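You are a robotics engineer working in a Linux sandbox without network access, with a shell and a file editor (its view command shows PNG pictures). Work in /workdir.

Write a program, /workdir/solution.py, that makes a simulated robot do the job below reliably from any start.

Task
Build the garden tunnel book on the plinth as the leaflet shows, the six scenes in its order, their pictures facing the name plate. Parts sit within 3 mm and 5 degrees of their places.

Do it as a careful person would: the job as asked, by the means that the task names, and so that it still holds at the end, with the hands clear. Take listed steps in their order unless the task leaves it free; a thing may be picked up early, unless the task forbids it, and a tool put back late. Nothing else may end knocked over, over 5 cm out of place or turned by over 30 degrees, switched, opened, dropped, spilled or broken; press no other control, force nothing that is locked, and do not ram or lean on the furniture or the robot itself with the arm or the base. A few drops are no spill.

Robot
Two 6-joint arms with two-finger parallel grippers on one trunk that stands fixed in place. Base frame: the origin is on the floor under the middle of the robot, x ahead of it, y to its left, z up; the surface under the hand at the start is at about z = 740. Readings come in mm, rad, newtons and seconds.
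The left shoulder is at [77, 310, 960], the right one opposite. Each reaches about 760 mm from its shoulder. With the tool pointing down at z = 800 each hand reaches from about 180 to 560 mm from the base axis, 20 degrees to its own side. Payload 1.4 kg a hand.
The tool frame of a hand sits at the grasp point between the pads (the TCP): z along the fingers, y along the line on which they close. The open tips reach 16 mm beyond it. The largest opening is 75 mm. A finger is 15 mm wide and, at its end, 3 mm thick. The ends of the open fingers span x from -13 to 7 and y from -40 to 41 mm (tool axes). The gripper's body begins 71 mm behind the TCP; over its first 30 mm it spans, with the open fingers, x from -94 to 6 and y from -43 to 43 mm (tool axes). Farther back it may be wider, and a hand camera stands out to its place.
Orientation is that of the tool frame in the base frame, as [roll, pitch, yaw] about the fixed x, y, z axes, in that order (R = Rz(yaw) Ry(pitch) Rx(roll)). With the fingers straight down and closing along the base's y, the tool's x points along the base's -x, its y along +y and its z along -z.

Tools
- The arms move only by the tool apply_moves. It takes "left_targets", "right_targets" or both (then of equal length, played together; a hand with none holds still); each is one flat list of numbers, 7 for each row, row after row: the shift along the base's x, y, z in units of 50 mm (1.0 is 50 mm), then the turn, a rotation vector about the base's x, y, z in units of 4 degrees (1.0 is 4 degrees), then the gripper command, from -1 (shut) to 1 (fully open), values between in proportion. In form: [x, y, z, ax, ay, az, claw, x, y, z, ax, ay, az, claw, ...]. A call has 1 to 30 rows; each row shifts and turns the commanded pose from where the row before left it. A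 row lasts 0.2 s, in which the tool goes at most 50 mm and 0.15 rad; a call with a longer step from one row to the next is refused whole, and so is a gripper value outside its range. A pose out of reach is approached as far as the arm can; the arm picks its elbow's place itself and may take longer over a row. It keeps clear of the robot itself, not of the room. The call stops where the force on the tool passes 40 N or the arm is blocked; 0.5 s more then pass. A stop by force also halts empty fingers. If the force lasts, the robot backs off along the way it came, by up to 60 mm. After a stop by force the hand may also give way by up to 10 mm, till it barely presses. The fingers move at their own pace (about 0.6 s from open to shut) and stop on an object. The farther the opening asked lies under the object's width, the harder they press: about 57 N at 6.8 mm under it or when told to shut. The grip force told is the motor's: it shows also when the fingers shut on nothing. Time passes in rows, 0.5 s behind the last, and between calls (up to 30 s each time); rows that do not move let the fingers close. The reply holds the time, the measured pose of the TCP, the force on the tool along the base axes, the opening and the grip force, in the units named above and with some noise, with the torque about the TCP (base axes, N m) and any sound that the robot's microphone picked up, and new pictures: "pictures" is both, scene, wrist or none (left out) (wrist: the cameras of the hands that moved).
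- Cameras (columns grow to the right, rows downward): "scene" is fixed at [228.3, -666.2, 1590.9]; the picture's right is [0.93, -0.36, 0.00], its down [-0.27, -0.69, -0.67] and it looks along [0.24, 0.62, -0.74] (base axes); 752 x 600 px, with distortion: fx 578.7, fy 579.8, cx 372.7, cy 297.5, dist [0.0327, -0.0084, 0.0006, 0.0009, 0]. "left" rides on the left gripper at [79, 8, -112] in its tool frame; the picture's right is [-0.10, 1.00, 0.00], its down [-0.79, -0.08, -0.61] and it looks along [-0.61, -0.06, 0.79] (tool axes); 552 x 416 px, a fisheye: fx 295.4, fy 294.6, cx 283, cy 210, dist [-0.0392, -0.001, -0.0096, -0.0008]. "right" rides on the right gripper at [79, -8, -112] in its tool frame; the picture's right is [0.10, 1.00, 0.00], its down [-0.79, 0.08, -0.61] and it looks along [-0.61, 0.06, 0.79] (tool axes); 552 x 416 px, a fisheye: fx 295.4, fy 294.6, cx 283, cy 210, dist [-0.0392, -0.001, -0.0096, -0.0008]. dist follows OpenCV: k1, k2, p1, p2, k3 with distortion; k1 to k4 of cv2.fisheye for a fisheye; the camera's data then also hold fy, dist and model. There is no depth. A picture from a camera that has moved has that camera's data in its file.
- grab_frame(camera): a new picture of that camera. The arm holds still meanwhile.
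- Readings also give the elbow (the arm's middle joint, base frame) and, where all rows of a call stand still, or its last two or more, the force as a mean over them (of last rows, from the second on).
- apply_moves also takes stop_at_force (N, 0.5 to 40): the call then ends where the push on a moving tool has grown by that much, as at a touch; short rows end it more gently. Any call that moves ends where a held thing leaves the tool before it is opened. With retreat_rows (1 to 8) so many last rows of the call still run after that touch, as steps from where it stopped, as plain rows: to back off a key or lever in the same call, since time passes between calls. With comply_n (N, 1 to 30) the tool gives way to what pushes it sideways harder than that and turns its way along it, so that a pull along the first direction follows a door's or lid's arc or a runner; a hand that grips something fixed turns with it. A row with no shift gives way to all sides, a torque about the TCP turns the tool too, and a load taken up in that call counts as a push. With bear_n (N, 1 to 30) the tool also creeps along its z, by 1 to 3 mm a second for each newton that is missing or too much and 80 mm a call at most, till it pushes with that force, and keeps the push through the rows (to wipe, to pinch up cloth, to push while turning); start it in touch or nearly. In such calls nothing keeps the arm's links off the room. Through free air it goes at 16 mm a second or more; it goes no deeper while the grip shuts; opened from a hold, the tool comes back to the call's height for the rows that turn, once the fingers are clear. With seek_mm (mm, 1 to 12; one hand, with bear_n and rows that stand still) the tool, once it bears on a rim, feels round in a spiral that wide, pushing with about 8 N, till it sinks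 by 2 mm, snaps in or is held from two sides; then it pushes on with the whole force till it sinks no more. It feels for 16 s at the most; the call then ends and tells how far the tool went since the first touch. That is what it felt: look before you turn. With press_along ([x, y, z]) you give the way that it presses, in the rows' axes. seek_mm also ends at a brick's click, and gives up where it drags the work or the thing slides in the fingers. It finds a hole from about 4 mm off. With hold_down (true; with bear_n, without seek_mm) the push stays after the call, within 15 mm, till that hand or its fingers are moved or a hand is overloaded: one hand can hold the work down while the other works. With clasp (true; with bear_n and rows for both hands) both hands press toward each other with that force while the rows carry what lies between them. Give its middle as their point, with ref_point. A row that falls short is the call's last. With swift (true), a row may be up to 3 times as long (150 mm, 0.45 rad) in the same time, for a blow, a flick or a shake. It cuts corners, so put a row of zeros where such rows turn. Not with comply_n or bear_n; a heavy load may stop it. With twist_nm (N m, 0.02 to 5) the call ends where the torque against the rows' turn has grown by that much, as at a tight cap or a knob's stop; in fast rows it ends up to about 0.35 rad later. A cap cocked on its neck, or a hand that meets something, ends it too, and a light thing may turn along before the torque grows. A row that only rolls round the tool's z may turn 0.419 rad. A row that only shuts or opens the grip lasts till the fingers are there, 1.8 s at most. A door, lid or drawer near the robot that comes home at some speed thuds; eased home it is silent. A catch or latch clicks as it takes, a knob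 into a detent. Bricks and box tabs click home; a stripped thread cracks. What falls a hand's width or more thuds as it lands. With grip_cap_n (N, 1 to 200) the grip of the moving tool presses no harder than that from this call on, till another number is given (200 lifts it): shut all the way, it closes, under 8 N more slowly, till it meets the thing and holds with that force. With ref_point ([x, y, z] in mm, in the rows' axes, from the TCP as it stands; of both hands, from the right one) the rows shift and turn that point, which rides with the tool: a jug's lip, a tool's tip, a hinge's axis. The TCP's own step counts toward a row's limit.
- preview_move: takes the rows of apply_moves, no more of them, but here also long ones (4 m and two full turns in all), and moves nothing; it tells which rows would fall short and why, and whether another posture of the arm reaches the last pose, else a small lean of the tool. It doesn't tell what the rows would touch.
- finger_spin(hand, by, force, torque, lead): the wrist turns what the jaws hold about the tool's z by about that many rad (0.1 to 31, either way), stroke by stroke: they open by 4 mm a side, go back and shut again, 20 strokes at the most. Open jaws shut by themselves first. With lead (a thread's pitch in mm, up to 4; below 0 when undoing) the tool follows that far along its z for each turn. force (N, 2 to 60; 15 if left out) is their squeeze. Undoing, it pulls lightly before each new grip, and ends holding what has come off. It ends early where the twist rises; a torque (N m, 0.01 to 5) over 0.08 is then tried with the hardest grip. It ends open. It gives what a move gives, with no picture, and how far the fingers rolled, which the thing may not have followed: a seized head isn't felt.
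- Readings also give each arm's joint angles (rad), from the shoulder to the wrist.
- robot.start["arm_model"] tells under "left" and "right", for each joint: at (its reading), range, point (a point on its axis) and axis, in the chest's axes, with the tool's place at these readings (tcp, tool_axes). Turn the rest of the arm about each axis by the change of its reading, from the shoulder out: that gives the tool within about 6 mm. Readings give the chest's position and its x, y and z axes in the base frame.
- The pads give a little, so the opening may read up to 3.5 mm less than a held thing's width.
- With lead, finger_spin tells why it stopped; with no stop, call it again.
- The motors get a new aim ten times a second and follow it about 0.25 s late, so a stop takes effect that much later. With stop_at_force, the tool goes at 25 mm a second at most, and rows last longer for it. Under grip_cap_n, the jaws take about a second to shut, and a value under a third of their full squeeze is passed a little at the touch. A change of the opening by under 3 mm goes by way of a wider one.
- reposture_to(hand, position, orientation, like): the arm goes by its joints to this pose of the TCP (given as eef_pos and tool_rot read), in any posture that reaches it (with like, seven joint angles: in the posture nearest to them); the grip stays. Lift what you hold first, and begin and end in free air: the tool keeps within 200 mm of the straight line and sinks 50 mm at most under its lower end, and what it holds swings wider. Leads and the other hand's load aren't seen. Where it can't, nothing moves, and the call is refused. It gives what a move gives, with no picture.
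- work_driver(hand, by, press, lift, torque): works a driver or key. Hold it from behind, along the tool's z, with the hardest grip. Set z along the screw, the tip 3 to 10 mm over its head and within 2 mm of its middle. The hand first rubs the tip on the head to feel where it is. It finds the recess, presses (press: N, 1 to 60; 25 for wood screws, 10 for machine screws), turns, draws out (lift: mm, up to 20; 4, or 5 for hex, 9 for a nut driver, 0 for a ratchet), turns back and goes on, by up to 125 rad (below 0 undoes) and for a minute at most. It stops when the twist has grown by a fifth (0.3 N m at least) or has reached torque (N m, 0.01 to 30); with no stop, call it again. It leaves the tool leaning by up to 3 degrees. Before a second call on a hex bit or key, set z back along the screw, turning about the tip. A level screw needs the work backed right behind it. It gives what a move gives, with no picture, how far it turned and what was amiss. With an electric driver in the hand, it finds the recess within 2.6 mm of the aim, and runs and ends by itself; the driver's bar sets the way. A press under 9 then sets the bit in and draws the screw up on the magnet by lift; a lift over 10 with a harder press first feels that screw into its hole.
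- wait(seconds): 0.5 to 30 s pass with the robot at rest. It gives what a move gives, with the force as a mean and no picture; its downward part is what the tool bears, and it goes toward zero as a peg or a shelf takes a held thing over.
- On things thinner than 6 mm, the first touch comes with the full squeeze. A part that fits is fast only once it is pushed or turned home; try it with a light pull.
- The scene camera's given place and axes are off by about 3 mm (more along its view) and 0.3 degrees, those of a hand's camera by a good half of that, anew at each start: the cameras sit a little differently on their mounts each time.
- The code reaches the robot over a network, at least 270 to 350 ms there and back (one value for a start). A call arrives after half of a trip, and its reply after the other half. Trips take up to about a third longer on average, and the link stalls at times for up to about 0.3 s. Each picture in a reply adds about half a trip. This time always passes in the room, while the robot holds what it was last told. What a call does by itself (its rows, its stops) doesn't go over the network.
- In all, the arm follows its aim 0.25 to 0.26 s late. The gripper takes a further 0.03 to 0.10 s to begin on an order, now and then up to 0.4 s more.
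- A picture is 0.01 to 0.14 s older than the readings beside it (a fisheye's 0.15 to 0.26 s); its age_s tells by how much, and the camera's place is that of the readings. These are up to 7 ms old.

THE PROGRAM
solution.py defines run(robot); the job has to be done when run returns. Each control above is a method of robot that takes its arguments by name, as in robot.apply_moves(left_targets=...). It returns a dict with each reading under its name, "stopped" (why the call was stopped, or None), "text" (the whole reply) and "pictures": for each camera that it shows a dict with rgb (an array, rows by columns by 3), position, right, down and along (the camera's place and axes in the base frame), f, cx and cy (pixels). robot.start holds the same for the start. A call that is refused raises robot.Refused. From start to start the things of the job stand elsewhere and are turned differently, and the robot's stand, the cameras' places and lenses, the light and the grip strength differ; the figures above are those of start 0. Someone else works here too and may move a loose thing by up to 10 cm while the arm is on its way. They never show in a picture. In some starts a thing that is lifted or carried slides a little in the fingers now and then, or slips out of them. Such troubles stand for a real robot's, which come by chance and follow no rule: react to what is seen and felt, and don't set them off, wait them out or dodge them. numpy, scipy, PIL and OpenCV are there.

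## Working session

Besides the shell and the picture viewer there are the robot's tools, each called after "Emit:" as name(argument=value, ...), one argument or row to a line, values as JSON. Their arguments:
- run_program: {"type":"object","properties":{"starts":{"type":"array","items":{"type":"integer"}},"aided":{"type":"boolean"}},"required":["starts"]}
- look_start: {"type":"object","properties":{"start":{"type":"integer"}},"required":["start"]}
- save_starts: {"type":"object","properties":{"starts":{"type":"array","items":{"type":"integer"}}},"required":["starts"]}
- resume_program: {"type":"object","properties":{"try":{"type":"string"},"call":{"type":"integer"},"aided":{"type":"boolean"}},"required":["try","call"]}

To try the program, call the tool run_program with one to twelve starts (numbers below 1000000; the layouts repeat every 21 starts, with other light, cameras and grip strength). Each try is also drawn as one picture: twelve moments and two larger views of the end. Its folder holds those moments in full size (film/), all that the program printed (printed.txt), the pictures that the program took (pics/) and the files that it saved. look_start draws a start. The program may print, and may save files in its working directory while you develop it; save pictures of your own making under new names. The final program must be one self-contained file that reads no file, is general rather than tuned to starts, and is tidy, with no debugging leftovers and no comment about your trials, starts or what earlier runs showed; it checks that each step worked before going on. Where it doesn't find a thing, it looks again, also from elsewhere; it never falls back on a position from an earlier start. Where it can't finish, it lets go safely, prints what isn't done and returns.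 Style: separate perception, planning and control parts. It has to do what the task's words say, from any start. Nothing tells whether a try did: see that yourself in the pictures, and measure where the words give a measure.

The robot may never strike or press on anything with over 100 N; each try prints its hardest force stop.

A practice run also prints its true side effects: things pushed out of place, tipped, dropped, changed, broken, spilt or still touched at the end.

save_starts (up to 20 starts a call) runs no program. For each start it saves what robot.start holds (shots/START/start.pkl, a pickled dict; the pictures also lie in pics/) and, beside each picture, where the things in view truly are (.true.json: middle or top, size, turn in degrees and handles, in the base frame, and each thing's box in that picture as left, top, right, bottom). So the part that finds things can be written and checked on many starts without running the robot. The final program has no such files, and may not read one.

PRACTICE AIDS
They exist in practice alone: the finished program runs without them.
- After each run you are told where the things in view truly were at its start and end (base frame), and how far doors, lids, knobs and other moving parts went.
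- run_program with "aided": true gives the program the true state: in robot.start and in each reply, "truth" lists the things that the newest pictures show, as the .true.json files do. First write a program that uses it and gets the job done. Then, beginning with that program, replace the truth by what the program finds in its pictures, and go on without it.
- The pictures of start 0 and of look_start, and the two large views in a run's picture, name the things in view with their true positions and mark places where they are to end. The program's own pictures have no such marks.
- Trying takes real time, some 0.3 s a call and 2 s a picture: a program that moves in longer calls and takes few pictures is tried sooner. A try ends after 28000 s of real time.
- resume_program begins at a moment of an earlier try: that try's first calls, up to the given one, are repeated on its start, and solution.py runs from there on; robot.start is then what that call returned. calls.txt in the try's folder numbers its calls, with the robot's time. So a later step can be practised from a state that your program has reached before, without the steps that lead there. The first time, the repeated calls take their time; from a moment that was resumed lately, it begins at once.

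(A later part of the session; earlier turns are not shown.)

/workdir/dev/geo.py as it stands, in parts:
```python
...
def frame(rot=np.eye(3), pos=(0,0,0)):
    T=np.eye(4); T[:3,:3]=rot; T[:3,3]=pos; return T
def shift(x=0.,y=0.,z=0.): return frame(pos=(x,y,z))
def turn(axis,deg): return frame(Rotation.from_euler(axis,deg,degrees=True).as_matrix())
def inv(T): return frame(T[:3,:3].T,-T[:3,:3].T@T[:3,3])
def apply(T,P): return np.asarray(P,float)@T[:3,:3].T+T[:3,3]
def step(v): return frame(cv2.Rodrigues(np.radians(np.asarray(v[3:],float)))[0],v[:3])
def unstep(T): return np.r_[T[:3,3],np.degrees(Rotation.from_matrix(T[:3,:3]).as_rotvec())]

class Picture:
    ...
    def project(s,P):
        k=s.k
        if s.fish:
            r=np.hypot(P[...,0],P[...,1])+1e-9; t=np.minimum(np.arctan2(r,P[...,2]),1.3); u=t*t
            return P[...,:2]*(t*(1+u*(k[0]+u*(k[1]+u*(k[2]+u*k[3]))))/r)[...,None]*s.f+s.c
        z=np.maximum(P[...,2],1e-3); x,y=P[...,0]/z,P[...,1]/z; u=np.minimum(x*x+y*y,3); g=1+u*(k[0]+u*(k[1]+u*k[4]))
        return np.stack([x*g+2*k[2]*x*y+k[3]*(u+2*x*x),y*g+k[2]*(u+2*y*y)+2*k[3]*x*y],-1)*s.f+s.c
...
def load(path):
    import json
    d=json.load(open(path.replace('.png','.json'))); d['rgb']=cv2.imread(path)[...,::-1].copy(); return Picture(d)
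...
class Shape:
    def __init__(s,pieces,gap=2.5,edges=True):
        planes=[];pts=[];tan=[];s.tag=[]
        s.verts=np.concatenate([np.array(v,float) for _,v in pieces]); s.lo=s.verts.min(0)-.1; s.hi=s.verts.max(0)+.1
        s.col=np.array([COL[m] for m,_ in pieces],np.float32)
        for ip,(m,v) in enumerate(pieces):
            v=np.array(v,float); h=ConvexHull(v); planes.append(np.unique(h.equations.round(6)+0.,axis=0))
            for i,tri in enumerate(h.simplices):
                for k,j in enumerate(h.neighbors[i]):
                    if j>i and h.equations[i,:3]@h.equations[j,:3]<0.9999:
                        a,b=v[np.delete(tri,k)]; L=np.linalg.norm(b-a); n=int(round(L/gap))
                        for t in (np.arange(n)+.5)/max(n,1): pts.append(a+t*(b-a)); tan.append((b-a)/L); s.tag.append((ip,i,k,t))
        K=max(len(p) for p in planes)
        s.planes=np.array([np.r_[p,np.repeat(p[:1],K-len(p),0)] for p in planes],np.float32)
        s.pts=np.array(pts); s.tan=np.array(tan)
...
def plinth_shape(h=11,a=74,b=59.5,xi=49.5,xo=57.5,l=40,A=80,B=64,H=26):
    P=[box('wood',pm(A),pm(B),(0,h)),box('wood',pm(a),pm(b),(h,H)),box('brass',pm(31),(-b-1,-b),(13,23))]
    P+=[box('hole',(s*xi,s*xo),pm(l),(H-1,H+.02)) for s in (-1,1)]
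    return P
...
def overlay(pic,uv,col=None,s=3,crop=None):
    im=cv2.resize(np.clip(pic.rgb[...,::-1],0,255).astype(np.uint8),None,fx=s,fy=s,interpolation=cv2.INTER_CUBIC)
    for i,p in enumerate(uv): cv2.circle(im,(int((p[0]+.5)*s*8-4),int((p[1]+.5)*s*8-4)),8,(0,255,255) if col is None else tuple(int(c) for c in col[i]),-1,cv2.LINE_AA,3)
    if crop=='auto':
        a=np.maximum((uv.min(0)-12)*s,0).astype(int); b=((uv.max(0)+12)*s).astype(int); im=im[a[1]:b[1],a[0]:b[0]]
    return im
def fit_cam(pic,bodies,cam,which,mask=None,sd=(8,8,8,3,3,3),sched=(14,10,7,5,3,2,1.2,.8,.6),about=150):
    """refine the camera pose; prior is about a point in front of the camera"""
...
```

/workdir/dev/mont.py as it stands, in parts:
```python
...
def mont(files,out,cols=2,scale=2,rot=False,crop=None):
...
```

View /workdir/dev/v/a.png

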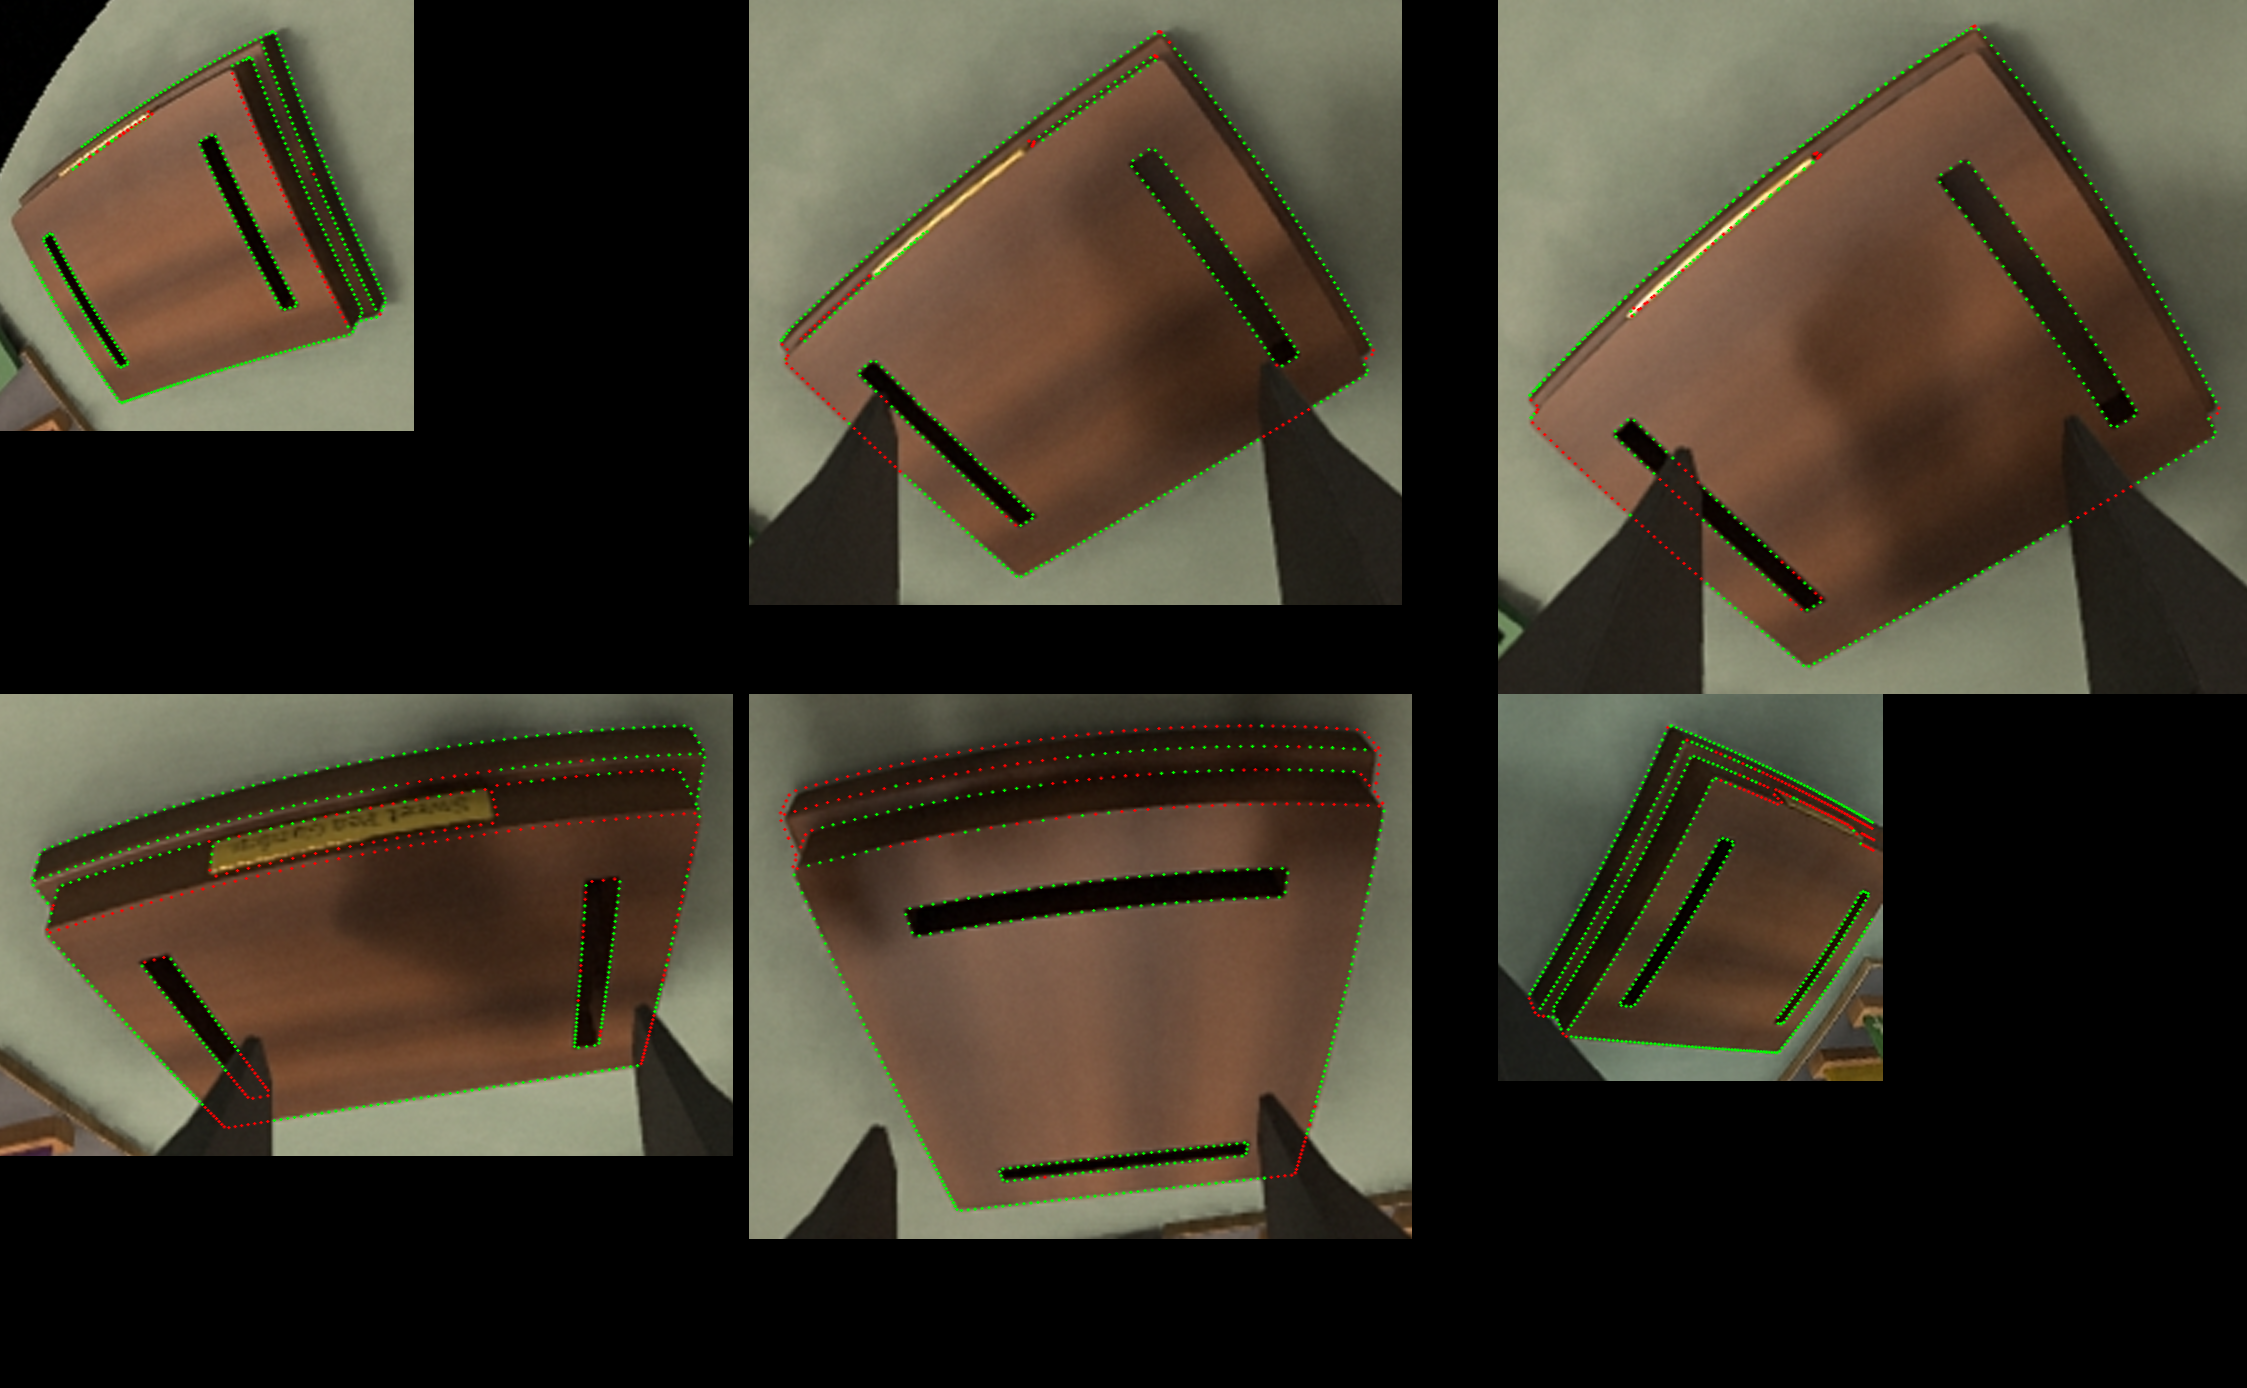

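```bash
cd /workdir; cat > dev/kin.py <<'E'
import numpy as np
from geo import *
class Arm:
    """closed form inverse kinematics from the arm model"""
    def __init__(s,model,chest):
        s.m=model; keep=[0,1,3,4,5,6]
        s.at=np.array(model['at'])[keep]; s.range=np.array(model['range'])[keep]
        s.pt=np.array(model['point'])[keep]+chest; s.ax=np.array(model['axis'])[keep]; s.ax/=np.linalg.norm(s.ax,axis=1)[:,None]
        s.tool=frame(Rotation.from_matrix(np.array(model['tool_axes']).T).as_matrix(),np.array(model['tcp'])+chest)
    def chain(s,q):
        T=np.eye(4); P=[];A=[]
        for p,a,d in zip(s.pt,s.ax,np.asarray(q)-s.at):
            P.append(apply(T,p)); A.append(T[:3,:3]@a); R=cv2.Rodrigues(a*d)[0]; T=T@frame(R,p-R@p)
        return T@s.tool,np.array(P),np.array(A)
    def fk(s,q): return s.chain(q)[0]
    def jac(s,q):
        T,P,A=s.chain(q); return T,np.r_[np.cross(A,T[:3,3]-P).T,A.T]
    def ik(s,T):
        sgn=s.ax[0,2]; base=s.pt[0]
        w=apply(T,(-45,0,-166)); az=np.arctan2(w[1]-base[1],w[0]-base[0])
        e=np.array([np.cos(az),np.sin(az),0]); l=np.array([-e[1],e[0],0]); z=T[:3,2]
        side=np.arcsin(np.clip(z@l,-1,1)); pitch=np.arctan2(z@e,z[2])%(2*np.pi)
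        r=(w-base)@e-20-74.1*np.sin(pitch); h=w[2]-s.pt[1,2]-74.1*np.cos(pitch)
        c=(r*r+h*h-264**2-252.2**2)/(2*264*252.2)
        if abs(c)>1: return None
        b=np.arccos(c); q1=np.arctan2(r,h)-np.arctan2(252.2*np.sin(b),264+252.2*c); q3=b+0.2402
        x0=np.cross(l,z)/np.cos(side); roll=np.arctan2(np.cross(x0,T[:3,0])@z,x0@T[:3,0])
        return np.array([az*sgn,q1,q3,pitch-q1-q3,np.pi/2-sgn*side,sgn*roll])
    def margin(s,T):
        q=s.ik(T)
        return -1. if q is None else min((q-s.range[:,0]).min(),(s.range[:,1]-q).min(),q[2]-0.45)
E
python3 - <<'E'
import sys; sys.path.insert(0,'/workdir/dev')
from kin import *
import pickle
np.set_printoptions(precision=3,suppress=True,linewidth=150)
L=pickle.load(open('/workdir/runs/004_start10/log.pkl','rb'))
st=L[0][1]
for h in ('left','right'):
    a=Arm(st['arm_model'][h],np.array([0,0,960.]))
    for tag,r in L:
        if h+'_eef_pos' in r:
            T=frame(Rotation.from_euler('xyz',r[h+'_tool_rot']).as_matrix(),r[h+'_eef_pos']); q=np.delete(r[h+'_joint angles'],2)
            print(h,tag,unstep(inv(T)@a.fk(q)).round(1),a.ik(T)-q)
E
```

```text
left start [ 0.  -0.3  0.2 -0.   0.   0. ] [ 0.001  0.004 -0.004  0.    -0.001  0.001]
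left walls0 [ 0.  -0.2 -0.5  0.1  0.   0. ] [ 0.     0.006 -0.01   0.002  0.001  0.001]
left walls1 [-0.1 -0.1  0.3 -0.1 -0.  -0. ] [-0.002  0.001 -0.003  0.    -0.001 -0.002]
left walls2 [-0.1  0.2 -0.2 -0.1 -0.   0. ] [ 0.002  0.002 -0.003  0.001  0.     0.003]
left scenes0 [ 0.2  0.3  0.3 -0.1  0.1 -0.1] [-0.     0.003 -0.006  0.001 -0.002 -0.002]
left scenes1 [ 0.2  0.1  0.2  0.  -0.   0. ] [ 0.002  0.004 -0.007  0.003  0.     0.003]
left plinth0 [ 0.4 -0.3  0.4  0.  -0.   0. ] [-0.001  0.008 -0.016  0.008  0.001 -0.   ]
left plinth1 [-0.4 -0.1 -0.6  0.1 -0.1 -0. ] [ 0.     0.009 -0.013  0.007  0.001 -0.   ]
left plinth2 [-0.1 -0.4  0.   0.  -0.   0.1] [-0.002  0.001 -0.003  0.001 -0.001 -0.001]
left plinth3 [-0.6 -0.  -0.1  0.  -0.1  0. ] [ 0.002  0.002 -0.003  0.002  0.003  0.002]
left leaf0 [-0.1 -0.   0.1  0.  -0.  -0.1] [-0.     0.004 -0.009  0.006 -0.    -0.001]Traceback (most recent call last):
  File "<stdin>", line 12, in <module>
TypeError: unsupported operand type(s) for -: 'NoneType' and 'float'
```

```bash
cd /workdir; cat > dev/ctl.py <<'E'
import numpy as np, pickle, time
from kin import *
np.set_printoptions(precision=2,suppress=True,linewidth=200)
DOWN=frame(np.array([[-1.,0,0],[0,1,0],[0,0,-1]]))
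class Ctl:
    def __init__(s,robot):
        s.r=robot; s.last=robot.start; s.log=[('start',robot.start)]; s.t0=time.time()
        s.arm={h:Arm(robot.start['arm_model'][h],np.array([0,0,960.])) for h in ('left','right')}
        s.cmd={h:s.pose(h) for h in ('left','right')}; s.claw={'left':1.,'right':1.}
        s.truth={}; s.note(robot.start)
    def note(s,r):
        for t in r.get('truth') or []:
            n=t['name']
            s.truth[n]=t
    def pose(s,h): return frame(Rotation.from_euler('xyz',s.last[h+'_tool_rot']).as_matrix(),s.last[h+'_eef_pos'])
    def send(s,h,path,rest=0,claw=None,tag='',quiet=False,**kw):
        if claw is not None: s.claw[h]=claw
        rows=[]
        for T in path:
            C=s.cmd[h]; rows.append([*((T[:3,3]-C[:3,3])/50),*(np.degrees(Rotation.from_matrix(T[:3,:3]@C[:3,:3].T).as_rotvec())/4),s.claw[h]]); s.cmd[h]=T
        rows+=[[0]*6+[s.claw[h]]]*rest
        for i in range(0,len(rows),30):
            s.last=s.r.apply_moves(**{h+'_targets':[float(x) for r in rows[i:i+30] for x in r]},**kw)
            if s.last['stopped']: break
        s.log.append((tag,dict(s.last,cmd=s.cmd[h])))
        M=s.pose(h); C=s.cmd[h]
        if not quiet: print(tag,h,'t',s.last['time_s'],'cmd',C[:3,3],'err',M[:3,3]-C[:3,3],np.degrees(Rotation.from_matrix(M[:3,:3]@C[:3,:3].T).as_rotvec()),'F',s.last[h+'_ft_force'],'op',s.last[h+'_opening'],s.last[h+'_gripper_force'],'stop',s.last['stopped'],[l for l in s.last['text'].split('\n') if 'reach' in l or 'sound' in l.lower()])
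        return s.last
    def line(s,h,T,stepmm=30,n=None,**kw):
        C=s.cmd[h]; d=T[:3,3]-C[:3,3]; w=Rotation.from_matrix(T[:3,:3]@C[:3,:3].T).as_rotvec()
        n=n or int(max(1,np.ceil(np.linalg.norm(d)/stepmm),np.ceil(np.linalg.norm(w)/.13)))
        return s.send(h,[frame(Rotation.from_rotvec(w*k/n).as_matrix()@C[:3,:3],C[:3,3]+d*k/n) for k in range(1,n+1)],**kw)
    def joint(s,h,T,**kw):
        a=s.arm[h]; q0=a.ik(s.cmd[h]); q1=a.ik(T); assert a.margin(T)>0,(T,q1)
        n=1
        while True:
            P=[s.cmd[h]]+[a.fk(q0+(q1-q0)*k/n) for k in range(1,n)]+[T]
            D=np.array([unstep(inv(x)@y) for x,y in zip(P,P[1:])])
            if np.linalg.norm(D[:,:3],axis=1).max()<45 and np.linalg.norm(D[:,3:],axis=1).max()<8: break
            n+=1
        return s.send(h,P[1:],**kw)
    def shot(s,c,tag=''):
        r=s.r.grab_frame(camera=c); s.note(r); s.log.append((tag,dict(s.last,pictures=r['pictures'],truth=r.get('truth')))); return Picture(r['pictures'][c])
    def save(s):
        print('real time',time.time()-s.t0); pickle.dump(s.log,open('log.pkl','wb'))
def lookpose(target,yaw,pitch,dist,roll=0,el=25):
    R=turn('z',yaw)@turn('y',-pitch)@turn('x',roll)@DOWN
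    ray=apply(R,[-np.sin(np.radians(el)),0,np.cos(np.radians(el))])
    return frame(R[:3,:3],np.array(target)-dist*ray-apply(R,[79,0,-112]))
E
cat > solution.py <<'E'
import sys; sys.path.insert(0,'/workdir/dev')
from ctl import *
def run(robot):
    c=Ctl(robot); rng=np.random.default_rng(0)
    P=np.array(c.truth['weighted plinth']['centre'])+(0,0,13)
    for h,sg in (('left',1),('right',-1)):
        home=c.cmd[h]; L=[]
        while len(L)<22:
            yaw=sg*rng.uniform(-155,65)
            T=lookpose(P,yaw,rng.uniform(-15,30),rng.uniform(220,320),rng.uniform(-20,20),el=rng.uniform(15,25))
            if c.arm[h].margin(T)>.1 and T[2,3]>870: L.append((yaw,T))
        for yaw,T in sorted(L,key=lambda x:-sg*x[0]):
            c.joint(h,T,rest=1,tag='cal'); c.shot(h,'cal_'+h)
        T=lookpose(P,-sg*60,0,270); c.joint(h,T,rest=1)
        if h=='left':
            for ax in range(3):
                for d in [1]*6+[-1]*10:
                    c.line(h,shift(*np.eye(3)[ax]*d*.7)@c.cmd[h],tag='step%d'%ax)
                c.shot(h,'hyst')
        c.joint(h,home)
    c.save()
E
```

```text
(no output)
```

Emit:
run_program(
  starts=[7],
  aided=true,
)

```text
start 7: the program ran to its end; ended at 170 s after 143 calls; force stops 0; side effects: none; picture: runs/005_start7/film.png
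truly, at the start (base frame, mm): weighted plinth middle [371.0, 36.0, 753.0], turned -5.0 degrees; grooved wall middle [525.0, 399.0, 799.0], turned -90.0 degrees; grooved wall middle [524.0, 344.0, 799.0], turned -90.0 degrees; blue sky scene middle [592.0, 227.0, 786.0], turned -90.0 degrees; yellow cottage scene middle [504.0, 228.0, 786.0], turned -90.0 degrees; green fence scene middle [460.0, 228.0, 786.0], turned -90.0 degrees; purple vine scene middle [475.0, -143.0, 786.0], turned -79.0 degrees; pink blossom scene middle [548.0, 227.0, 786.0], turned -90.0 degrees; cream arch scene middle [540.0, -130.0, 786.0], turned -79.0 degrees; pergola roof middle [515.0, -296.0, 760.0], turned 66.0 degrees; gold crest middle [611.0, -249.0, 772.0], turned -79.0 degrees; board for walls and scenes middle [524.0, 297.0, 751.0], turned -90.0 degrees; board for roof and scenes middle [535.0, -205.0, 750.0], turned -79.0 degrees
truly, at the end (base frame, mm): weighted plinth middle [371.0, 36.0, 753.0], turned -5.0 degrees; grooved wall middle [525.0, 399.0, 799.0], turned -90.0 degrees; grooved wall middle [524.0, 344.0, 799.0], turned -90.0 degrees; blue sky scene middle [592.0, 227.0, 786.0], turned -90.0 degrees; yellow cottage scene middle [504.0, 228.0, 786.0], turned -90.0 degrees; green fence scene middle [460.0, 228.0, 786.0], turned -90.0 degrees; purple vine scene middle [475.0, -143.0, 786.0], turned -79.0 degrees; pink blossom scene middle [548.0, 227.0, 786.0], turned -90.0 degrees; cream arch scene middle [540.0, -130.0, 786.0], turned -79.0 degrees; pergola roof middle [515.0, -296.0, 760.0], turned 66.0 degrees; gold crest middle [611.0, -249.0, 772.0], turned -79.0 degrees; board for walls and scenes middle [524.0, 297.0, 751.0], turned -90.0 degrees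; board for roof and scenes middle [535.0, -205.0, 750.0], turned -79.0 degrees
.01 897.09] err [ 0.52 -0.91  0.41] [-0.07 -0.19 -0.4 ] F [-2.7, -1.8, -0.6] op 75.0 0.0 stop None []
cal right t 127.1 cmd [271.99  21.97 921.2 ] err [-0.59 -0.27 -0.3 ] [-0.13  0.48  0.28] F [1.5, 2.4, 0.1] op 75.0 0.1 stop None []
cal right t 129.5 cmd [360.48   6.45 911.08] err [ 0.52 -0.25  0.82] [-0.1  -0.35 -0.2 ] F [-2.3, -2.1, -0.3] op 75.0 0.1 stop None []
cal right t 131.7 cmd [365.9   20.45 877.48] err [-0.2   0.75  1.12] [ 0.39 -0.06 -0.24] F [-3.6, -3.7, -0.5] op 75.0 0.1 stop None []
cal right t 134.0 cmd [273.09  51.89 915.55] err [0.41 1.11 1.05] [0.44 0.23 0.25] F [-1.5, -2.7, 0.2] op 75.0 0.0 stop None []
cal right t 136.0 cmd [289.53  29.68 910.89] err [-0.13 -0.68 -0.79] [-0.1  -0.16 -0.16] F [0.5, -0.1, -0.7] op 75.0 0.1 stop None []
cal right t 138.2 cmd [297.64 -31.29 915.03] err [-0.04 -0.41 -0.43] [-0.15 -0.15 -0.28] F [2.7, 3.1, 1.1] op 75.0 0.1 stop None []
cal right t 140.5 cmd [378.64  12.19 878.08] err [0.76 0.01 1.42] [-0.05 -0.25 -0.11] F [-4.7, -4.4, -0.7] op 75.0 0.1 stop None []
cal right t 142.7 cmd [364.91  39.97 878.78] err [-0.81 -0.37 -1.18] [0.14 0.46 0.03] F [2.9, 3.3, -0.2] op 75.0 0.0 stop None []
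cal right t 145.2 cmd [378.49 -47.81 873.76] err [-1.29 -0.29 -0.96] [-0.26  0.02 -0.13] F [3.7, 2.1, 0.3] op 75.0 0.1 stop None []
cal right t 148.1 cmd [337.58  33.84 920.65] err [0.02 0.76 0.65] [0.51 0.26 0.47] F [-3.0, -4.5, -0.9] op 75.0 0.0 stop None []
cal right t 150.4 cmd [346.34 -29.7  936.58] err [-0.14 -0.5   0.12] [-0.18  0.23 -0.07] F [2.2, 2.0, 0.6] op 75.0 0.1 stop None []
cal right t 152.7 cmd [356.25 -28.91 888.85] err [-1.25 -0.49  0.25] [ 0.15  0.64 -0.1 ] F [0.6, 1.0, 0.5] op 75.0 0.0 stop None []
cal right t 155.1 cmd [415.97 -66.66 891.83] err [ 0.73 -0.24  0.17] [ 0.02 -0.13 -0.14] F [-2.3, -0.5, 0.1] op 75.0 0.1 stop None []
cal right t 157.6 cmd [380.34   2.84 928.38] err [-0.04  1.06  0.42] [0.6  0.11 0.33] F [-3.6, -3.5, -1.2] op 75.0 0.1 stop None []
cal right t 159.8 cmd [385.51   9.59 907.49] err [-1.21 -0.39 -1.99] [-0.28  0.49 -0.13] F [1.1, 1.1, -0.4] op 75.0 0.0 stop None []
cal right t 161.7 cmd [370.84 -13.51 941.55] err [-0.34  0.41 -1.35] [-0.06  0.62 -0.14] F [1.2, 1.8, 0.6] op 75.0 0.1 stop None []
 right t 165.7 cmd [353.45   5.6  898.7 ] err [0.55 0.6  0.5 ] [ 0.2  -0.22  0.19] F [-3.0, -2.3, -0.9] op 75.0 0.1 stop None []
 right t 169.4 cmd [ 266.1 -454.3  964.3] err [-0.9  0.6 -0.7] [-0.   -0.11  0.06] F [0.4, -0.4, 0.3] op 75.0 0.0 stop None []
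real time 273.7099256515503
```

```bash
cd /workdir/runs; ls; cat 005_start7/printed.txt | cut -c1-170
```

```text
002_start1
004_start10
005_start7
cal left t 3.7 cmd [322.93 -20.21 908.36] err [-2.03  1.11  0.24] [-0.07  0.39 -0.69] F [-1.7, 2.6, -0.4] op 75.0 0.1 stop None []
cal left t 6.1 cmd [362.56  41.38 936.22] err [-0.56  1.22 -0.92] [ 0.3  -0.02  0.35] F [1.5, 0.1, 0.0] op 75.0 0.1 stop None []
cal left t 8.1 cmd [327.59  54.2  909.32] err [-0.29  0.7  -0.52] [-0.24  0.44  0.13] F [1.5, -1.1, 0.5] op 75.0 0.0 stop None []
cal left t 10.3 cmd [353.63  88.15 931.97] err [ 0.47  1.15 -0.57] [ 0.11 -0.37  0.43] F [-3.8, 0.4, -0.3] op 75.0 0.1 stop None []
cal left t 12.2 cmd [349.03  86.25 938.36] err [-0.23  0.55 -0.56] [-0.15  0.57  0.55] F [2.7, -1.2, 0.3] op 75.0 0.0 stop None []
cal left t 14.6 cmd [277.99  72.8  918.29] err [-0.59  1.3   0.01] [ 0.08  0.4  -0.04] F [1.6, -1.7, 0.5] op 75.0 0.1 stop None []
cal left t 17.1 cmd [363.54  19.94 871.61] err [-0.14 -0.54  1.09] [-0.24 -0.18  0.23] F [-2.6, 2.0, -0.5] op 75.0 0.1 stop None []
cal left t 19.5 cmd [293.47  14.78 876.43] err [-0.47  1.42 -1.43] [ 0.21  0.68 -0.11] F [1.4, -3.2, -0.1] op 75.0 0.0 stop None []
cal left t 21.9 cmd [328.88  48.4  935.34] err [ 0.42 -0.3  -1.24] [-0.04 -0.53  0.38] F [0.9, -1.3, -0.1] op 75.0 0.0 stop None []
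cal left t 23.8 cmd [370.49  56.   917.46] err [1.51 0.7  1.14] [ 0.06 -0.43  0.47] F [-3.3, 2.2, 0.1] op 75.0 0.1 stop None []
cal left t 25.8 cmd [348.99 102.22 929.  ] err [-0.79  1.68 -0.9 ] [0.25 0.09 0.42] F [3.4, -1.6, 0.1] op 75.0 0.1 stop None []
cal left t 27.7 cmd [360.63 113.27 930.53] err [0.67 1.03 0.57] [ 0.08 -0.49  0.39] F [-3.1, 0.5, -1.5] op 75.0 0.1 stop None []
cal left t 30.4 cmd [287.49  67.56 934.95] err [-1.19  0.34 -1.15] [ 0.34  0.62 -0.32] F [1.8, -3.3, 0.1] op 75.0 0.0 stop None []
cal left t 32.4 cmd [298.21  73.74 898.92] err [-0.41  1.36  0.08] [ 0.49 -0.    0.56] F [0.0, -2.6, 0.0] op 75.0 0.1 stop None []
cal left t 35.0 cmd [373.46  15.87 870.25] err [ 0.24 -0.87  1.45] [-0.16 -0.6   0.14] F [-3.2, 2.4, -0.2] op 75.0 0.1 stop None []
cal left t 37.5 cmd [307.56 144.55 905.43] err [-0.96 -0.55  0.17] [0.14 0.36 0.2 ] F [0.9, -0.4, 1.2] op 75.0 0.1 stop None []
cal left t 39.9 cmd [357.11  64.97 953.81] err [-0.11 -1.47  0.19] [-0.42 -0.2   0.1 ] F [-2.8, 2.7, -1.4] op 75.0 0.0 stop None []
cal left t 42.1 cmd [314.86  72.79 935.05] err [-1.46 -0.09 -0.65] [ 0.14  0.37 -0.08] F [2.5, -1.7, -0.5] op 75.0 0.0 stop None []
cal left t 45.0 cmd [410.24  73.11 871.98] err [0.36 0.49 0.32] [-0.08 -0.59  0.49] F [-4.3, 2.3, 0.1] op 75.0 0.0 stop None []
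cal left t 47.0 cmd [420.02  88.83 894.45] err [-0.52 -1.53 -1.05] [-0.14  0.35  0.13] F [3.8, -1.9, 0.2] op 75.0 0.0 stop None []
cal left t 50.0 cmd [361.82  49.11 922.83] err [-1.72 -0.01 -0.83] [0.24 0.49 0.24] F [-0.1, -0.6, -0.1] op 75.0 0.0 stop None []
cal left t 51.9 cmd [359.69  42.75 870.64] err [-0.49  0.35  1.26] [-0.   -0.25  0.31] F [-0.6, -0.3, 1.6] op 75.0 0.1 stop None []
 left t 55.9 cmd [353.45  66.4  898.7 ] err [-0.25 -0.5  -0.1 ] [-0.15 -0.19 -0.48] F [-1.9, 1.5, -0.5] op 75.0 0.0 stop None []
step0 left t 56.9 cmd [354.15  66.4  898.7 ] err [ 0.25 -0.9   0.2 ] [-0.15 -0.19 -0.42] F [-2.6, 2.3, 0.6] op 75.0 0.1 stop None []
step0 left t 58.0 cmd [354.85  66.4  898.7 ] err [ 0.45 -1.4  -0.4 ] [-0.2  -0.22 -0.42] F [-3.0, 2.3, -1.5] op 75.0 0.1 stop None []
step0 left t 59.0 cmd [355.55  66.4  898.7 ] err [ 0.15 -1.1  -0.  ] [-0.2  -0.22 -0.31] F [-2.5, 1.2, -0.9] op 75.0 0.1 stop None []
step0 left t 60.1 cmd [356.25  66.4  898.7 ] err [ 0.05 -1.5   0.4 ] [-0.1  -0.16 -0.31] F [-1.8, 2.5, 0.5] op 75.0 0.1 stop None []
step0 left t 61.1 cmd [356.95  66.4  898.7 ] err [-0.65 -1.5   0.5 ] [-0.2  -0.22 -0.31] F [-2.6, 2.7, -0.8] op 75.0 0.0 stop None []
step0 left t 62.2 cmd [357.65  66.4  898.7 ] err [ 0.65 -1.5  -0.  ] [-0.1  -0.16 -0.19] F [-2.9, 2.2, -0.7] op 75.0 0.0 stop None []
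step0 left t 63.2 cmd [356.95  66.4  898.7 ] err [ 1.05 -1.9   0.2 ] [-0.2  -0.22 -0.19] F [-1.8, 0.6, -0.8] op 75.0 0.0 stop None []
step0 left t 64.3 cmd [356.25  66.4  898.7 ] err [ 0.75 -1.1  -0.9 ] [-0.05 -0.14 -0.19] F [0.7, -1.9, 0.5] op 75.0 0.1 stop None []
step0 left t 65.3 cmd [355.55  66.4  898.7 ] err [ 0.05 -1.1  -0.9 ] [ 0.11  0.04 -0.31] F [2.5, -1.6, -0.3] op 75.0 0.2 stop None []
step0 left t 66.4 cmd [354.85  66.4  898.7 ] err [ 0.05 -0.5  -1.  ] [ 0.11  0.04 -0.31] F [2.3, -2.7, -0.3] op 75.0 0.1 stop None []
step0 left t 67.5 cmd [354.15  66.4  898.7 ] err [ 0.45 -0.8  -1.  ] [ 0.08  0.09 -0.42] F [1.6, -1.4, -0.4] op 75.0 0.1 stop None []
step0 left t 68.5 cmd [353.45  66.4  898.7 ] err [ 0.25 -0.2  -1.  ] [ 0.13  0.11 -0.42] F [3.2, -1.6, -0.3] op 75.0 0.1 stop None []
step0 left t 69.6 cmd [352.75  66.4  898.7 ] err [ 0.15  0.2  -1.  ] [ 0.17  0.27 -0.42] F [1.8, -1.6, 0.6] op 75.0 0.1 stop None []
step0 left t 70.7 cmd [352.05  66.4  898.7 ] err [-0.65  0.1  -1.  ] [ 0.17  0.27 -0.42] F [2.1, -2.5, -0.2] op 75.0 0.0 stop None []
step0 left t 71.7 cmd [351.35  66.4  898.7 ] err [-0.75  0.6  -0.9 ] [ 0.17  0.27 -0.42] F [4.3, -2.3, 0.2] op 75.0 0.0 stop None []
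step0 left t 72.8 cmd [350.65  66.4  898.7 ] err [-0.45  0.3  -0.9 ] [ 0.3   0.28 -0.37] F [2.5, -1.8, 0.7] op 75.0 0.0 stop None []
step1 left t 74.3 cmd [350.65  67.1  898.7 ] err [-0.95 -0.   -0.8 ] [ 0.2   0.22 -0.48] F [2.7, -1.4, 0.3] op 75.0 0.1 stop None []
step1 left t 75.4 cmd [350.65  67.8  898.7 ] err [-0.25  0.1  -0.6 ] [ 0.2   0.22 -0.31] F [3.1, -2.2, 1.0] op 75.0 0.0 stop None []
step1 left t 76.5 cmd [350.65  68.5  898.7 ] err [-0.75 -0.3  -0.6 ] [ 0.2   0.22 -0.31] F [1.9, -1.6, 0.9] op 75.0 0.1 stop None []
step1 left t 77.5 cmd [350.65  69.2  898.7 ] err [-1.15 -0.1  -1.2 ] [ 0.2   0.22 -0.31] F [2.9, -1.7, 0.2] op 75.0 0.0 stop None []
step1 left t 78.5 cmd [350.65  69.9  898.7 ] err [-1.25 -0.1  -1.  ] [ 0.2   0.22 -0.19] F [2.4, -2.5, 0.5] op 75.0 0.2 stop None []
step1 left t 79.6 cmd [350.65  70.6  898.7 ] err [-1.85 -0.2  -0.7 ] [ 0.3   0.28 -0.19] F [2.9, -2.1, 0.9] op 75.0 0.0 stop None []
step1 left t 80.6 cmd [350.65  69.9  898.7 ] err [-1.85  0.5  -0.7 ] [ 0.3   0.28 -0.19] F [3.2, -2.8, 0.0] op 75.0 0.1 stop None []
step1 left t 81.7 cmd [350.65  69.2  898.7 ] err [-1.55  0.7  -0.6 ] [ 0.2   0.22 -0.19] F [-1.1, 1.2, 0.0] op 75.0 0.1 stop None []
step1 left t 82.7 cmd [350.65  68.5  898.7 ] err [-1.45  0.4   0.2 ] [ 0.09  0.08 -0.31] F [-1.0, 1.6, -2.3] op 75.0 0.1 stop None []
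step1 left t 83.8 cmd [350.65  67.8  898.7 ] err [-1.25  0.1   0.5 ] [-0.02  0.03 -0.42] F [-2.4, 1.7, -0.4] op 75.0 0.0 stop None []
step1 left t 84.8 cmd [350.65  67.1  898.7 ] err [-1.15  0.3   0.2 ] [-0.02  0.03 -0.42] F [-1.5, 2.3, -0.5] op 75.0 0.1 stop None []
step1 left t 86.0 cmd [350.65  66.4  898.7 ] err [-0.55  0.5  -0.1 ] [-0.02  0.03 -0.42] F [-3.2, 3.7, -0.6] op 75.0 0.1 stop None []
step1 left t 87.0 cmd [350.65  65.7  898.7 ] err [ 0.15  0.6  -0.1 ] [-0.05 -0.14 -0.42] F [-2.1, 1.9, 0.3] op 75.0 0.1 stop None []
step1 left t 88.1 cmd [350.65  65.   898.7 ] err [ 0.05 -0.2   0.4 ] [-0.15 -0.19 -0.42] F [-1.6, 2.4, 0.2] op 75.0 0.0 stop None []
step1 left t 89.1 cmd [350.65  64.3  898.7 ] err [ 0.05  0.4  -0.  ] [-0.05 -0.14 -0.42] F [-1.8, 3.6, -0.1] op 75.0 0.0 stop None []
step1 left t 90.2 cmd [350.65  63.6  898.7 ] err [ 0.25 -0.7   0.6 ] [-0.15 -0.19 -0.42] F [-2.0, 1.1, 0.2] op 75.0 0.1 stop None []
step2 left t 91.7 cmd [350.65  63.6  899.4 ] err [ 0.25 -0.8  -0.1 ] [-0.15 -0.19 -0.42] F [-3.0, 1.2, -0.5] op 75.0 0.0 stop None []
step2 left t 92.7 cmd [350.65  63.6  900.1 ] err [ 0.35 -0.3  -0.  ] [-0.05 -0.14 -0.42] F [-1.2, 1.4, -0.2] op 75.0 0.1 stop None []
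step2 left t 93.8 cmd [350.65  63.6  900.8 ] err [ 0.35 -0.3  -0.7 ] [-0.15 -0.19 -0.42] F [-1.7, 0.9, -0.7] op 75.0 0.1 stop None []
step2 left t 94.8 cmd [350.65  63.6  901.5 ] err [ 0.85 -0.7  -0.1 ] [-0.2  -0.22 -0.42] F [-1.5, -0.4, -0.1] op 75.0 0.1 stop None []
step2 left t 95.9 cmd [350.65  63.6  902.2 ] err [ 0.75 -0.5  -0.  ] [-0.15 -0.19 -0.42] F [-1.2, 2.0, -1.4] op 75.0 0.1 stop None []
step2 left t 96.9 cmd [350.65  63.6  902.9 ] err [ 0.85 -0.5  -0.6 ] [-0.15 -0.19 -0.42] F [-2.4, 0.7, -0.7] op 75.0 0.1 stop None []
step2 left t 98.0 cmd [350.65  63.6  902.2 ] err [ 0.85 -0.6   0.1 ] [-0.15 -0.19 -0.42] F [-1.3, 0.2, -0.7] op 75.0 0.1 stop None []
step2 left t 99.0 cmd [350.65  63.6  901.5 ] err [ 0.95 -0.5   0.4 ] [-0.1  -0.16 -0.31] F [0.2, 0.3, 1.1] op 75.0 0.0 stop None []
step2 left t 100.1 cmd [350.65  63.6  900.8 ] err [ 0.85 -0.4   1.1 ] [-0.1  -0.16 -0.31] F [0.8, -0.8, 0.2] op 75.0 0.1 stop None []
step2 left t 101.1 cmd [350.65  63.6  900.1 ] err [-0.45 -0.4   0.6 ] [ 0.02 -0.03 -0.42] F [-2.2, 3.1, -0.1] op 75.0 0.1 stop None []
step2 left t 102.2 cmd [350.65  63.6  899.4 ] err [-0.35 -0.5   1.1 ] [ 0.05 -0.08 -0.42] F [0.6, -0.3, 1.2] op 75.0 0.1 stop None []
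step2 left t 103.2 cmd [350.65  63.6  898.7 ] err [-0.35 -0.2   0.7 ] [ 0.05 -0.08 -0.42] F [-0.1, -1.1, 1.1] op 75.0 0.0 stop None []
step2 left t 104.3 cmd [350.65  63.6  898.  ] err [-0.35 -0.2   1.3 ] [ 0.02 -0.03 -0.42] F [-0.6, -0.4, 0.6] op 75.0 0.0 stop None []
step2 left t 105.4 cmd [350.65  63.6  897.3 ] err [-0.15  0.4   1.4 ] [ 0.02 -0.03 -0.31] F [-0.3, -0.5, 0.8] op 75.0 0.0 stop None []
step2 left t 106.4 cmd [350.65  63.6  896.6 ] err [-0.05 -0.    0.8 ] [ 0.12  0.03 -0.31] F [0.0, 1.4, 0.1] op 75.0 0.0 stop None []
step2 left t 107.5 cmd [350.65  63.6  895.9 ] err [-0.75  0.1   0.4 ] [ 0.12  0.03 -0.31] F [1.3, 0.0, 1.5] op 75.0 0.0 stop None []
 left t 111.2 cmd [ 253.4  466.  1009.2] err [ 0.8  0.8 -0.2] [ 0.23 -0.17  0.06] F [1.9, 1.4, 1.3] op 75.0 0.1 stop None []
cal right t 114.9 cmd [369.99   5.22 918.62] err [-0.29 -1.62  0.08] [-0.19  0.01  0.14] F [-1.7, -1.7, -0.3] op 75.0 0.1 stop None []
cal right t 116.9 cmd [362.18  26.99 870.5 ] err [-1.48 -0.59  1.  ] [ 0.14  0.41 -0.22] F [-2.8, -2.0, -0.2] op 75.0 0.1 stop None []
cal right t 119.2 cmd [293.24  60.39 928.52] err [-0.54 -0.19 -1.52] [0.44 0.37 0.31] F [-0.6, -0.2, -0.7] op 75.0 0.1 stop None []
cal right t 121.2 cmd [278.71  37.4  893.79] err [ 0.99 -0.3  -0.39] [-0.14 -0.17 -0.2 ] F [1.2, 1.5, 1.5] op 75.0 0.0 stop None []
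cal right t 123.2 cmd [307.06   2.03 924.81] err [ 0.44  0.47 -0.11] [ 0.08 -0.29 -0.28] F [2.0, 1.3, -0.6] op 75.0 0.0 stop None []
cal right t 125.2 cmd [334.28  20.01 897.09] err [ 0.52 -0.91  0.41] [-0.07 -0.19 -0.4 ] F [-2.7, -1.8, -0.6] op 75.0 0.0 stop None []
cal right t 127.1 cmd [271.99  21.97 921.2 ] err [-0.59 -0.27 -0.3 ] [-0.13  0.48  0.28] F [1.5, 2.4, 0.1] op 75.0 0.1 stop None []
cal right t 129.5 cmd [360.48   6.45 911.08] err [ 0.52 -0.25  0.82] [-0.1  -0.35 -0.2 ] F [-2.3, -2.1, -0.3] op 75.0 0.1 stop None []
cal right t 131.7 cmd [365.9   20.45 877.48] err [-0.2   0.75  1.12] [ 0.39 -0.06 -0.24] F [-3.6, -3.7, -0.5] op 75.0 0.1 stop None []
cal right t 134.0 cmd [273.09  51.89 915.55] err [0.41 1.11 1.05] [0.44 0.23 0.25] F [-1.5, -2.7, 0.2] op 75.0 0.0 stop None []
cal right t 136.0 cmd [289.53  29.68 910.89] err [-0.13 -0.68 -0.79] [-0.1  -0.16 -0.16] F [0.5, -0.1, -0.7] op 75.0 0.1 stop None []
cal right t 138.2 cmd [297.64 -31.29 915.03] err [-0.04 -0.41 -0.43] [-0.15 -0.15 -0.28] F [2.7, 3.1, 1.1] op 75.0 0.1 stop None []
cal right t 140.5 cmd [378.64  12.19 878.08] err [0.76 0.01 1.42] [-0.05 -0.25 -0.11] F [-4.7, -4.4, -0.7] op 75.0 0.1 stop None []
cal right t 142.7 cmd [364.91  39.97 878.78] err [-0.81 -0.37 -1.18] [0.14 0.46 0.03] F [2.9, 3.3, -0.2] op 75.0 0.0 stop None []
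cal right t 145.2 cmd [378.49 -47.81 873.76] err [-1.29 -0.29 -0.96] [-0.26  0.02 -0.13] F [3.7, 2.1, 0.3] op 75.0 0.1 stop None []
cal right t 148.1 cmd [337.58  33.84 920.65] err [0.02 0.76 0.65] [0.51 0.26 0.47] F [-3.0, -4.5, -0.9] op 75.0 0.0 stop None []
cal right t 150.4 cmd [346.34 -29.7  936.58] err [-0.14 -0.5   0.12] [-0.18  0.23 -0.07] F [2.2, 2.0, 0.6] op 75.0 0.1 stop None []
cal right t 152.7 cmd [356.25 -28.91 888.85] err [-1.25 -0.49  0.25] [ 0.15  0.64 -0.1 ] F [0.6, 1.0, 0.5] op 75.0 0.0 stop None []
cal right t 155.1 cmd [415.97 -66.66 891.83] err [ 0.73 -0.24  0.17] [ 0.02 -0.13 -0.14] F [-2.3, -0.5, 0.1] op 75.0 0.1 stop None []
cal right t 157.6 cmd [380.34   2.84 928.38] err [-0.04  1.06  0.42] [0.6  0.11 0.33] F [-3.6, -3.5, -1.2] op 75.0 0.1 stop None []
cal right t 159.8 cmd [385.51   9.59 907.49] err [-1.21 -0.39 -1.99] [-0.28  0.49 -0.13] F [1.1, 1.1, -0.4] op 75.0 0.0 stop None []
cal right t 161.7 cmd [370.84 -13.51 941.55] err [-0.34  0.41 -1.35] [-0.06  0.62 -0.14] F [1.2, 1.8, 0.6] op 75.0 0.1 stop None []
 right t 165.7 cmd [353.45   5.6  898.7 ] err [0.55 0.6  0.5 ] [ 0.2  -0.22  0.19] F [-3.0, -2.3, -0.9] op 75.0 0.1 stop None []
 right t 169.4 cmd [ 266.1 -454.3  964.3] err [-0.9  0.6 -0.7] [-0.   -0.11  0.06] F [0.4, -0.4, 0.3] op 75.0 0.0 stop None []
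real time 273.7099256515503
```

```bash
cd /workdir; sed -i 's/s.tag.append((ip,i,k,t))/s.tag.append((ip,*np.delete(tri,k),t))/' dev/geo.py
cat > dev/dims.py <<'E'
from geo import *
import inspect
def defaults(fn): return {k:float(v.default) for k,v in inspect.signature(fn).parameters.items()}
def points(fn,par,shape):
    V=[np.array(v,float) for _,v in fn(**par)]
    return np.array([V[ip][a]*(1-t)+V[ip][b]*t for ip,a,b,t in shape.tag])
def refine(fn,free,views,par=None,iters=3,others=lambda i:[],sched=(2,1.2,.8,.6),verbose=True):
    """views: list of [pic, cam, pose, mask]; cameras are free"""
    par=par or defaults(fn)
    for it in range(iters):
        sh=Shape(fn(**par)); p0=points(fn,par,sh); dP=[(points(fn,dict(par,**{k:par[k]+.01}),sh)-p0)/.01 for k in free]
        H=np.eye(len(free))*.05; g=np.zeros(len(free)); rs=[]
        for iv,v in enumerate(views):
            pic,cam,T,mask=v[:4]
            cam,o=fit_cam(pic,[(sh,T)]+others(iv),cam,[0],mask,sched=sched); v[1]=cam; v[4:]=[o]
            L=inv(cam)@T; P=p0[o['I']]; pr=lambda L,P:(pic.project(apply(L,P))*o['n']).sum(1)
            Jc=np.stack([(pr(L@step(e*.01),P)-pr(L,P))/.01 for e in np.eye(6)],1)
            Jd=np.stack([(pr(L,P+d[o['I']]*.01)-pr(L,P))/.01 for d in dP],1)
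            w=o['q']/(1+(o['r']/.7)**2)**2; Hc=np.linalg.inv((Jc.T*w)@Jc+np.eye(6)*1e-3); Jr=Jd-Jc@(Hc@((Jc.T*w)@Jd))
            H+=(Jr.T*w)@Jr; g+=(Jr.T*w)@o['r']; rs.append(o['r'][o['q']>.3])
        d=np.linalg.solve(H,g)
        for k,x in zip(free,d): par[k]+=x
        if verbose: print(it,'med',np.median(np.abs(np.concatenate(rs))).round(3),{k:round(float(par[k]),2) for k in free})
    return par
def show(views,out,cols=3,s=2.5):
    from mont import mont
    mont([overlay(v[0],v[4]['uv'],[(0,255,0) if abs(r)<.6 and q>.2 else (0,0,255) for r,q in zip(v[4]['r'],v[4]['q'])],s,'auto') for v in views],out,cols,1)
E
cat > dev/m3.py <<'E'
import sys; sys.path.insert(0,'dev')
from dims import *
from ctl import *
L=pickle.load(open('runs/005_start7/log.pkl','rb'))
P=shift(371,36,740)@turn('z',-5); sh=Shape(plinth_shape())
views=[];meta=[]
for tag,r in L:
    if tag.startswith('cal_') or tag=='hyst':
        h=list(r['pictures'])[0]; pic=Picture(r['pictures'][h])
        cam,o=fit_cam(pic,[(sh,P)],pic.pose,[0]); views.append([pic,cam,P,None]); meta.append((h,r))
par=refine(plinth_shape,['h','a','b','xi','xo','l','H','B'],views,iters=4)
out=[]
for v,(h,r) in zip(views,meta):
    T=frame(Rotation.from_euler('xyz',r[h+'_tool_rot']).as_matrix(),r[h+'_eef_pos']); X=inv(T)@v[0].pose; Tt=v[1]@inv(X)
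    q=np.delete(r[h+'_joint angles'],2)
    print(h,q,'dp',Tt[:3,3]-T[:3,3],'dr',np.degrees(Rotation.from_matrix(Tt[:3,:3]@T[:3,:3].T).as_rotvec()),'tool',unstep(inv(T)@Tt),round(v[4]['inl'],2))
    out.append((h,q,T,Tt,X,r['cmd']))
pickle.dump((L[0][1]['arm_model'],out),open('dev/cal7.pkl','wb'))
E
python3 dev/m3.py
```

```text
0 med 0.24 {'h': 10.24, 'a': 74.13, 'b': 59.86, 'xi': 49.34, 'xo': 57.24, 'l': 40.08, 'H': 24.77, 'B': 63.89}
1 med 0.168 {'h': 10.2, 'a': 74.21, 'b': 60.01, 'xi': 49.29, 'xo': 57.18, 'l': 40.13, 'H': 24.51, 'B': 63.85}
2 med 0.153 {'h': 10.28, 'a': 74.24, 'b': 60.09, 'xi': 49.27, 'xo': 57.17, 'l': 40.16, 'H': 24.48, 'B': 63.83}
3 med 0.151 {'h': 10.36, 'a': 74.26, 'b': 60.13, 'xi': 49.26, 'xo': 57.18, 'l': 40.17, 'H': 24.5, 'B': 63.82}
left [0.86 0.6  1.3  1.29 1.78 1.66] dp [-0.59  3.37 -0.94] dr [ 2.86  0.74 -1.84] tool [-1.73  2.75  1.42 -2.11 -1.58  2.28] 0.91Traceback (most recent call last):
  File "/workdir/dev/m3.py", line 17, in <module>
    out.append((h,q,T,Tt,X,r['cmd']))
                           ~^^^^^^^
KeyError: 'cmd'
```

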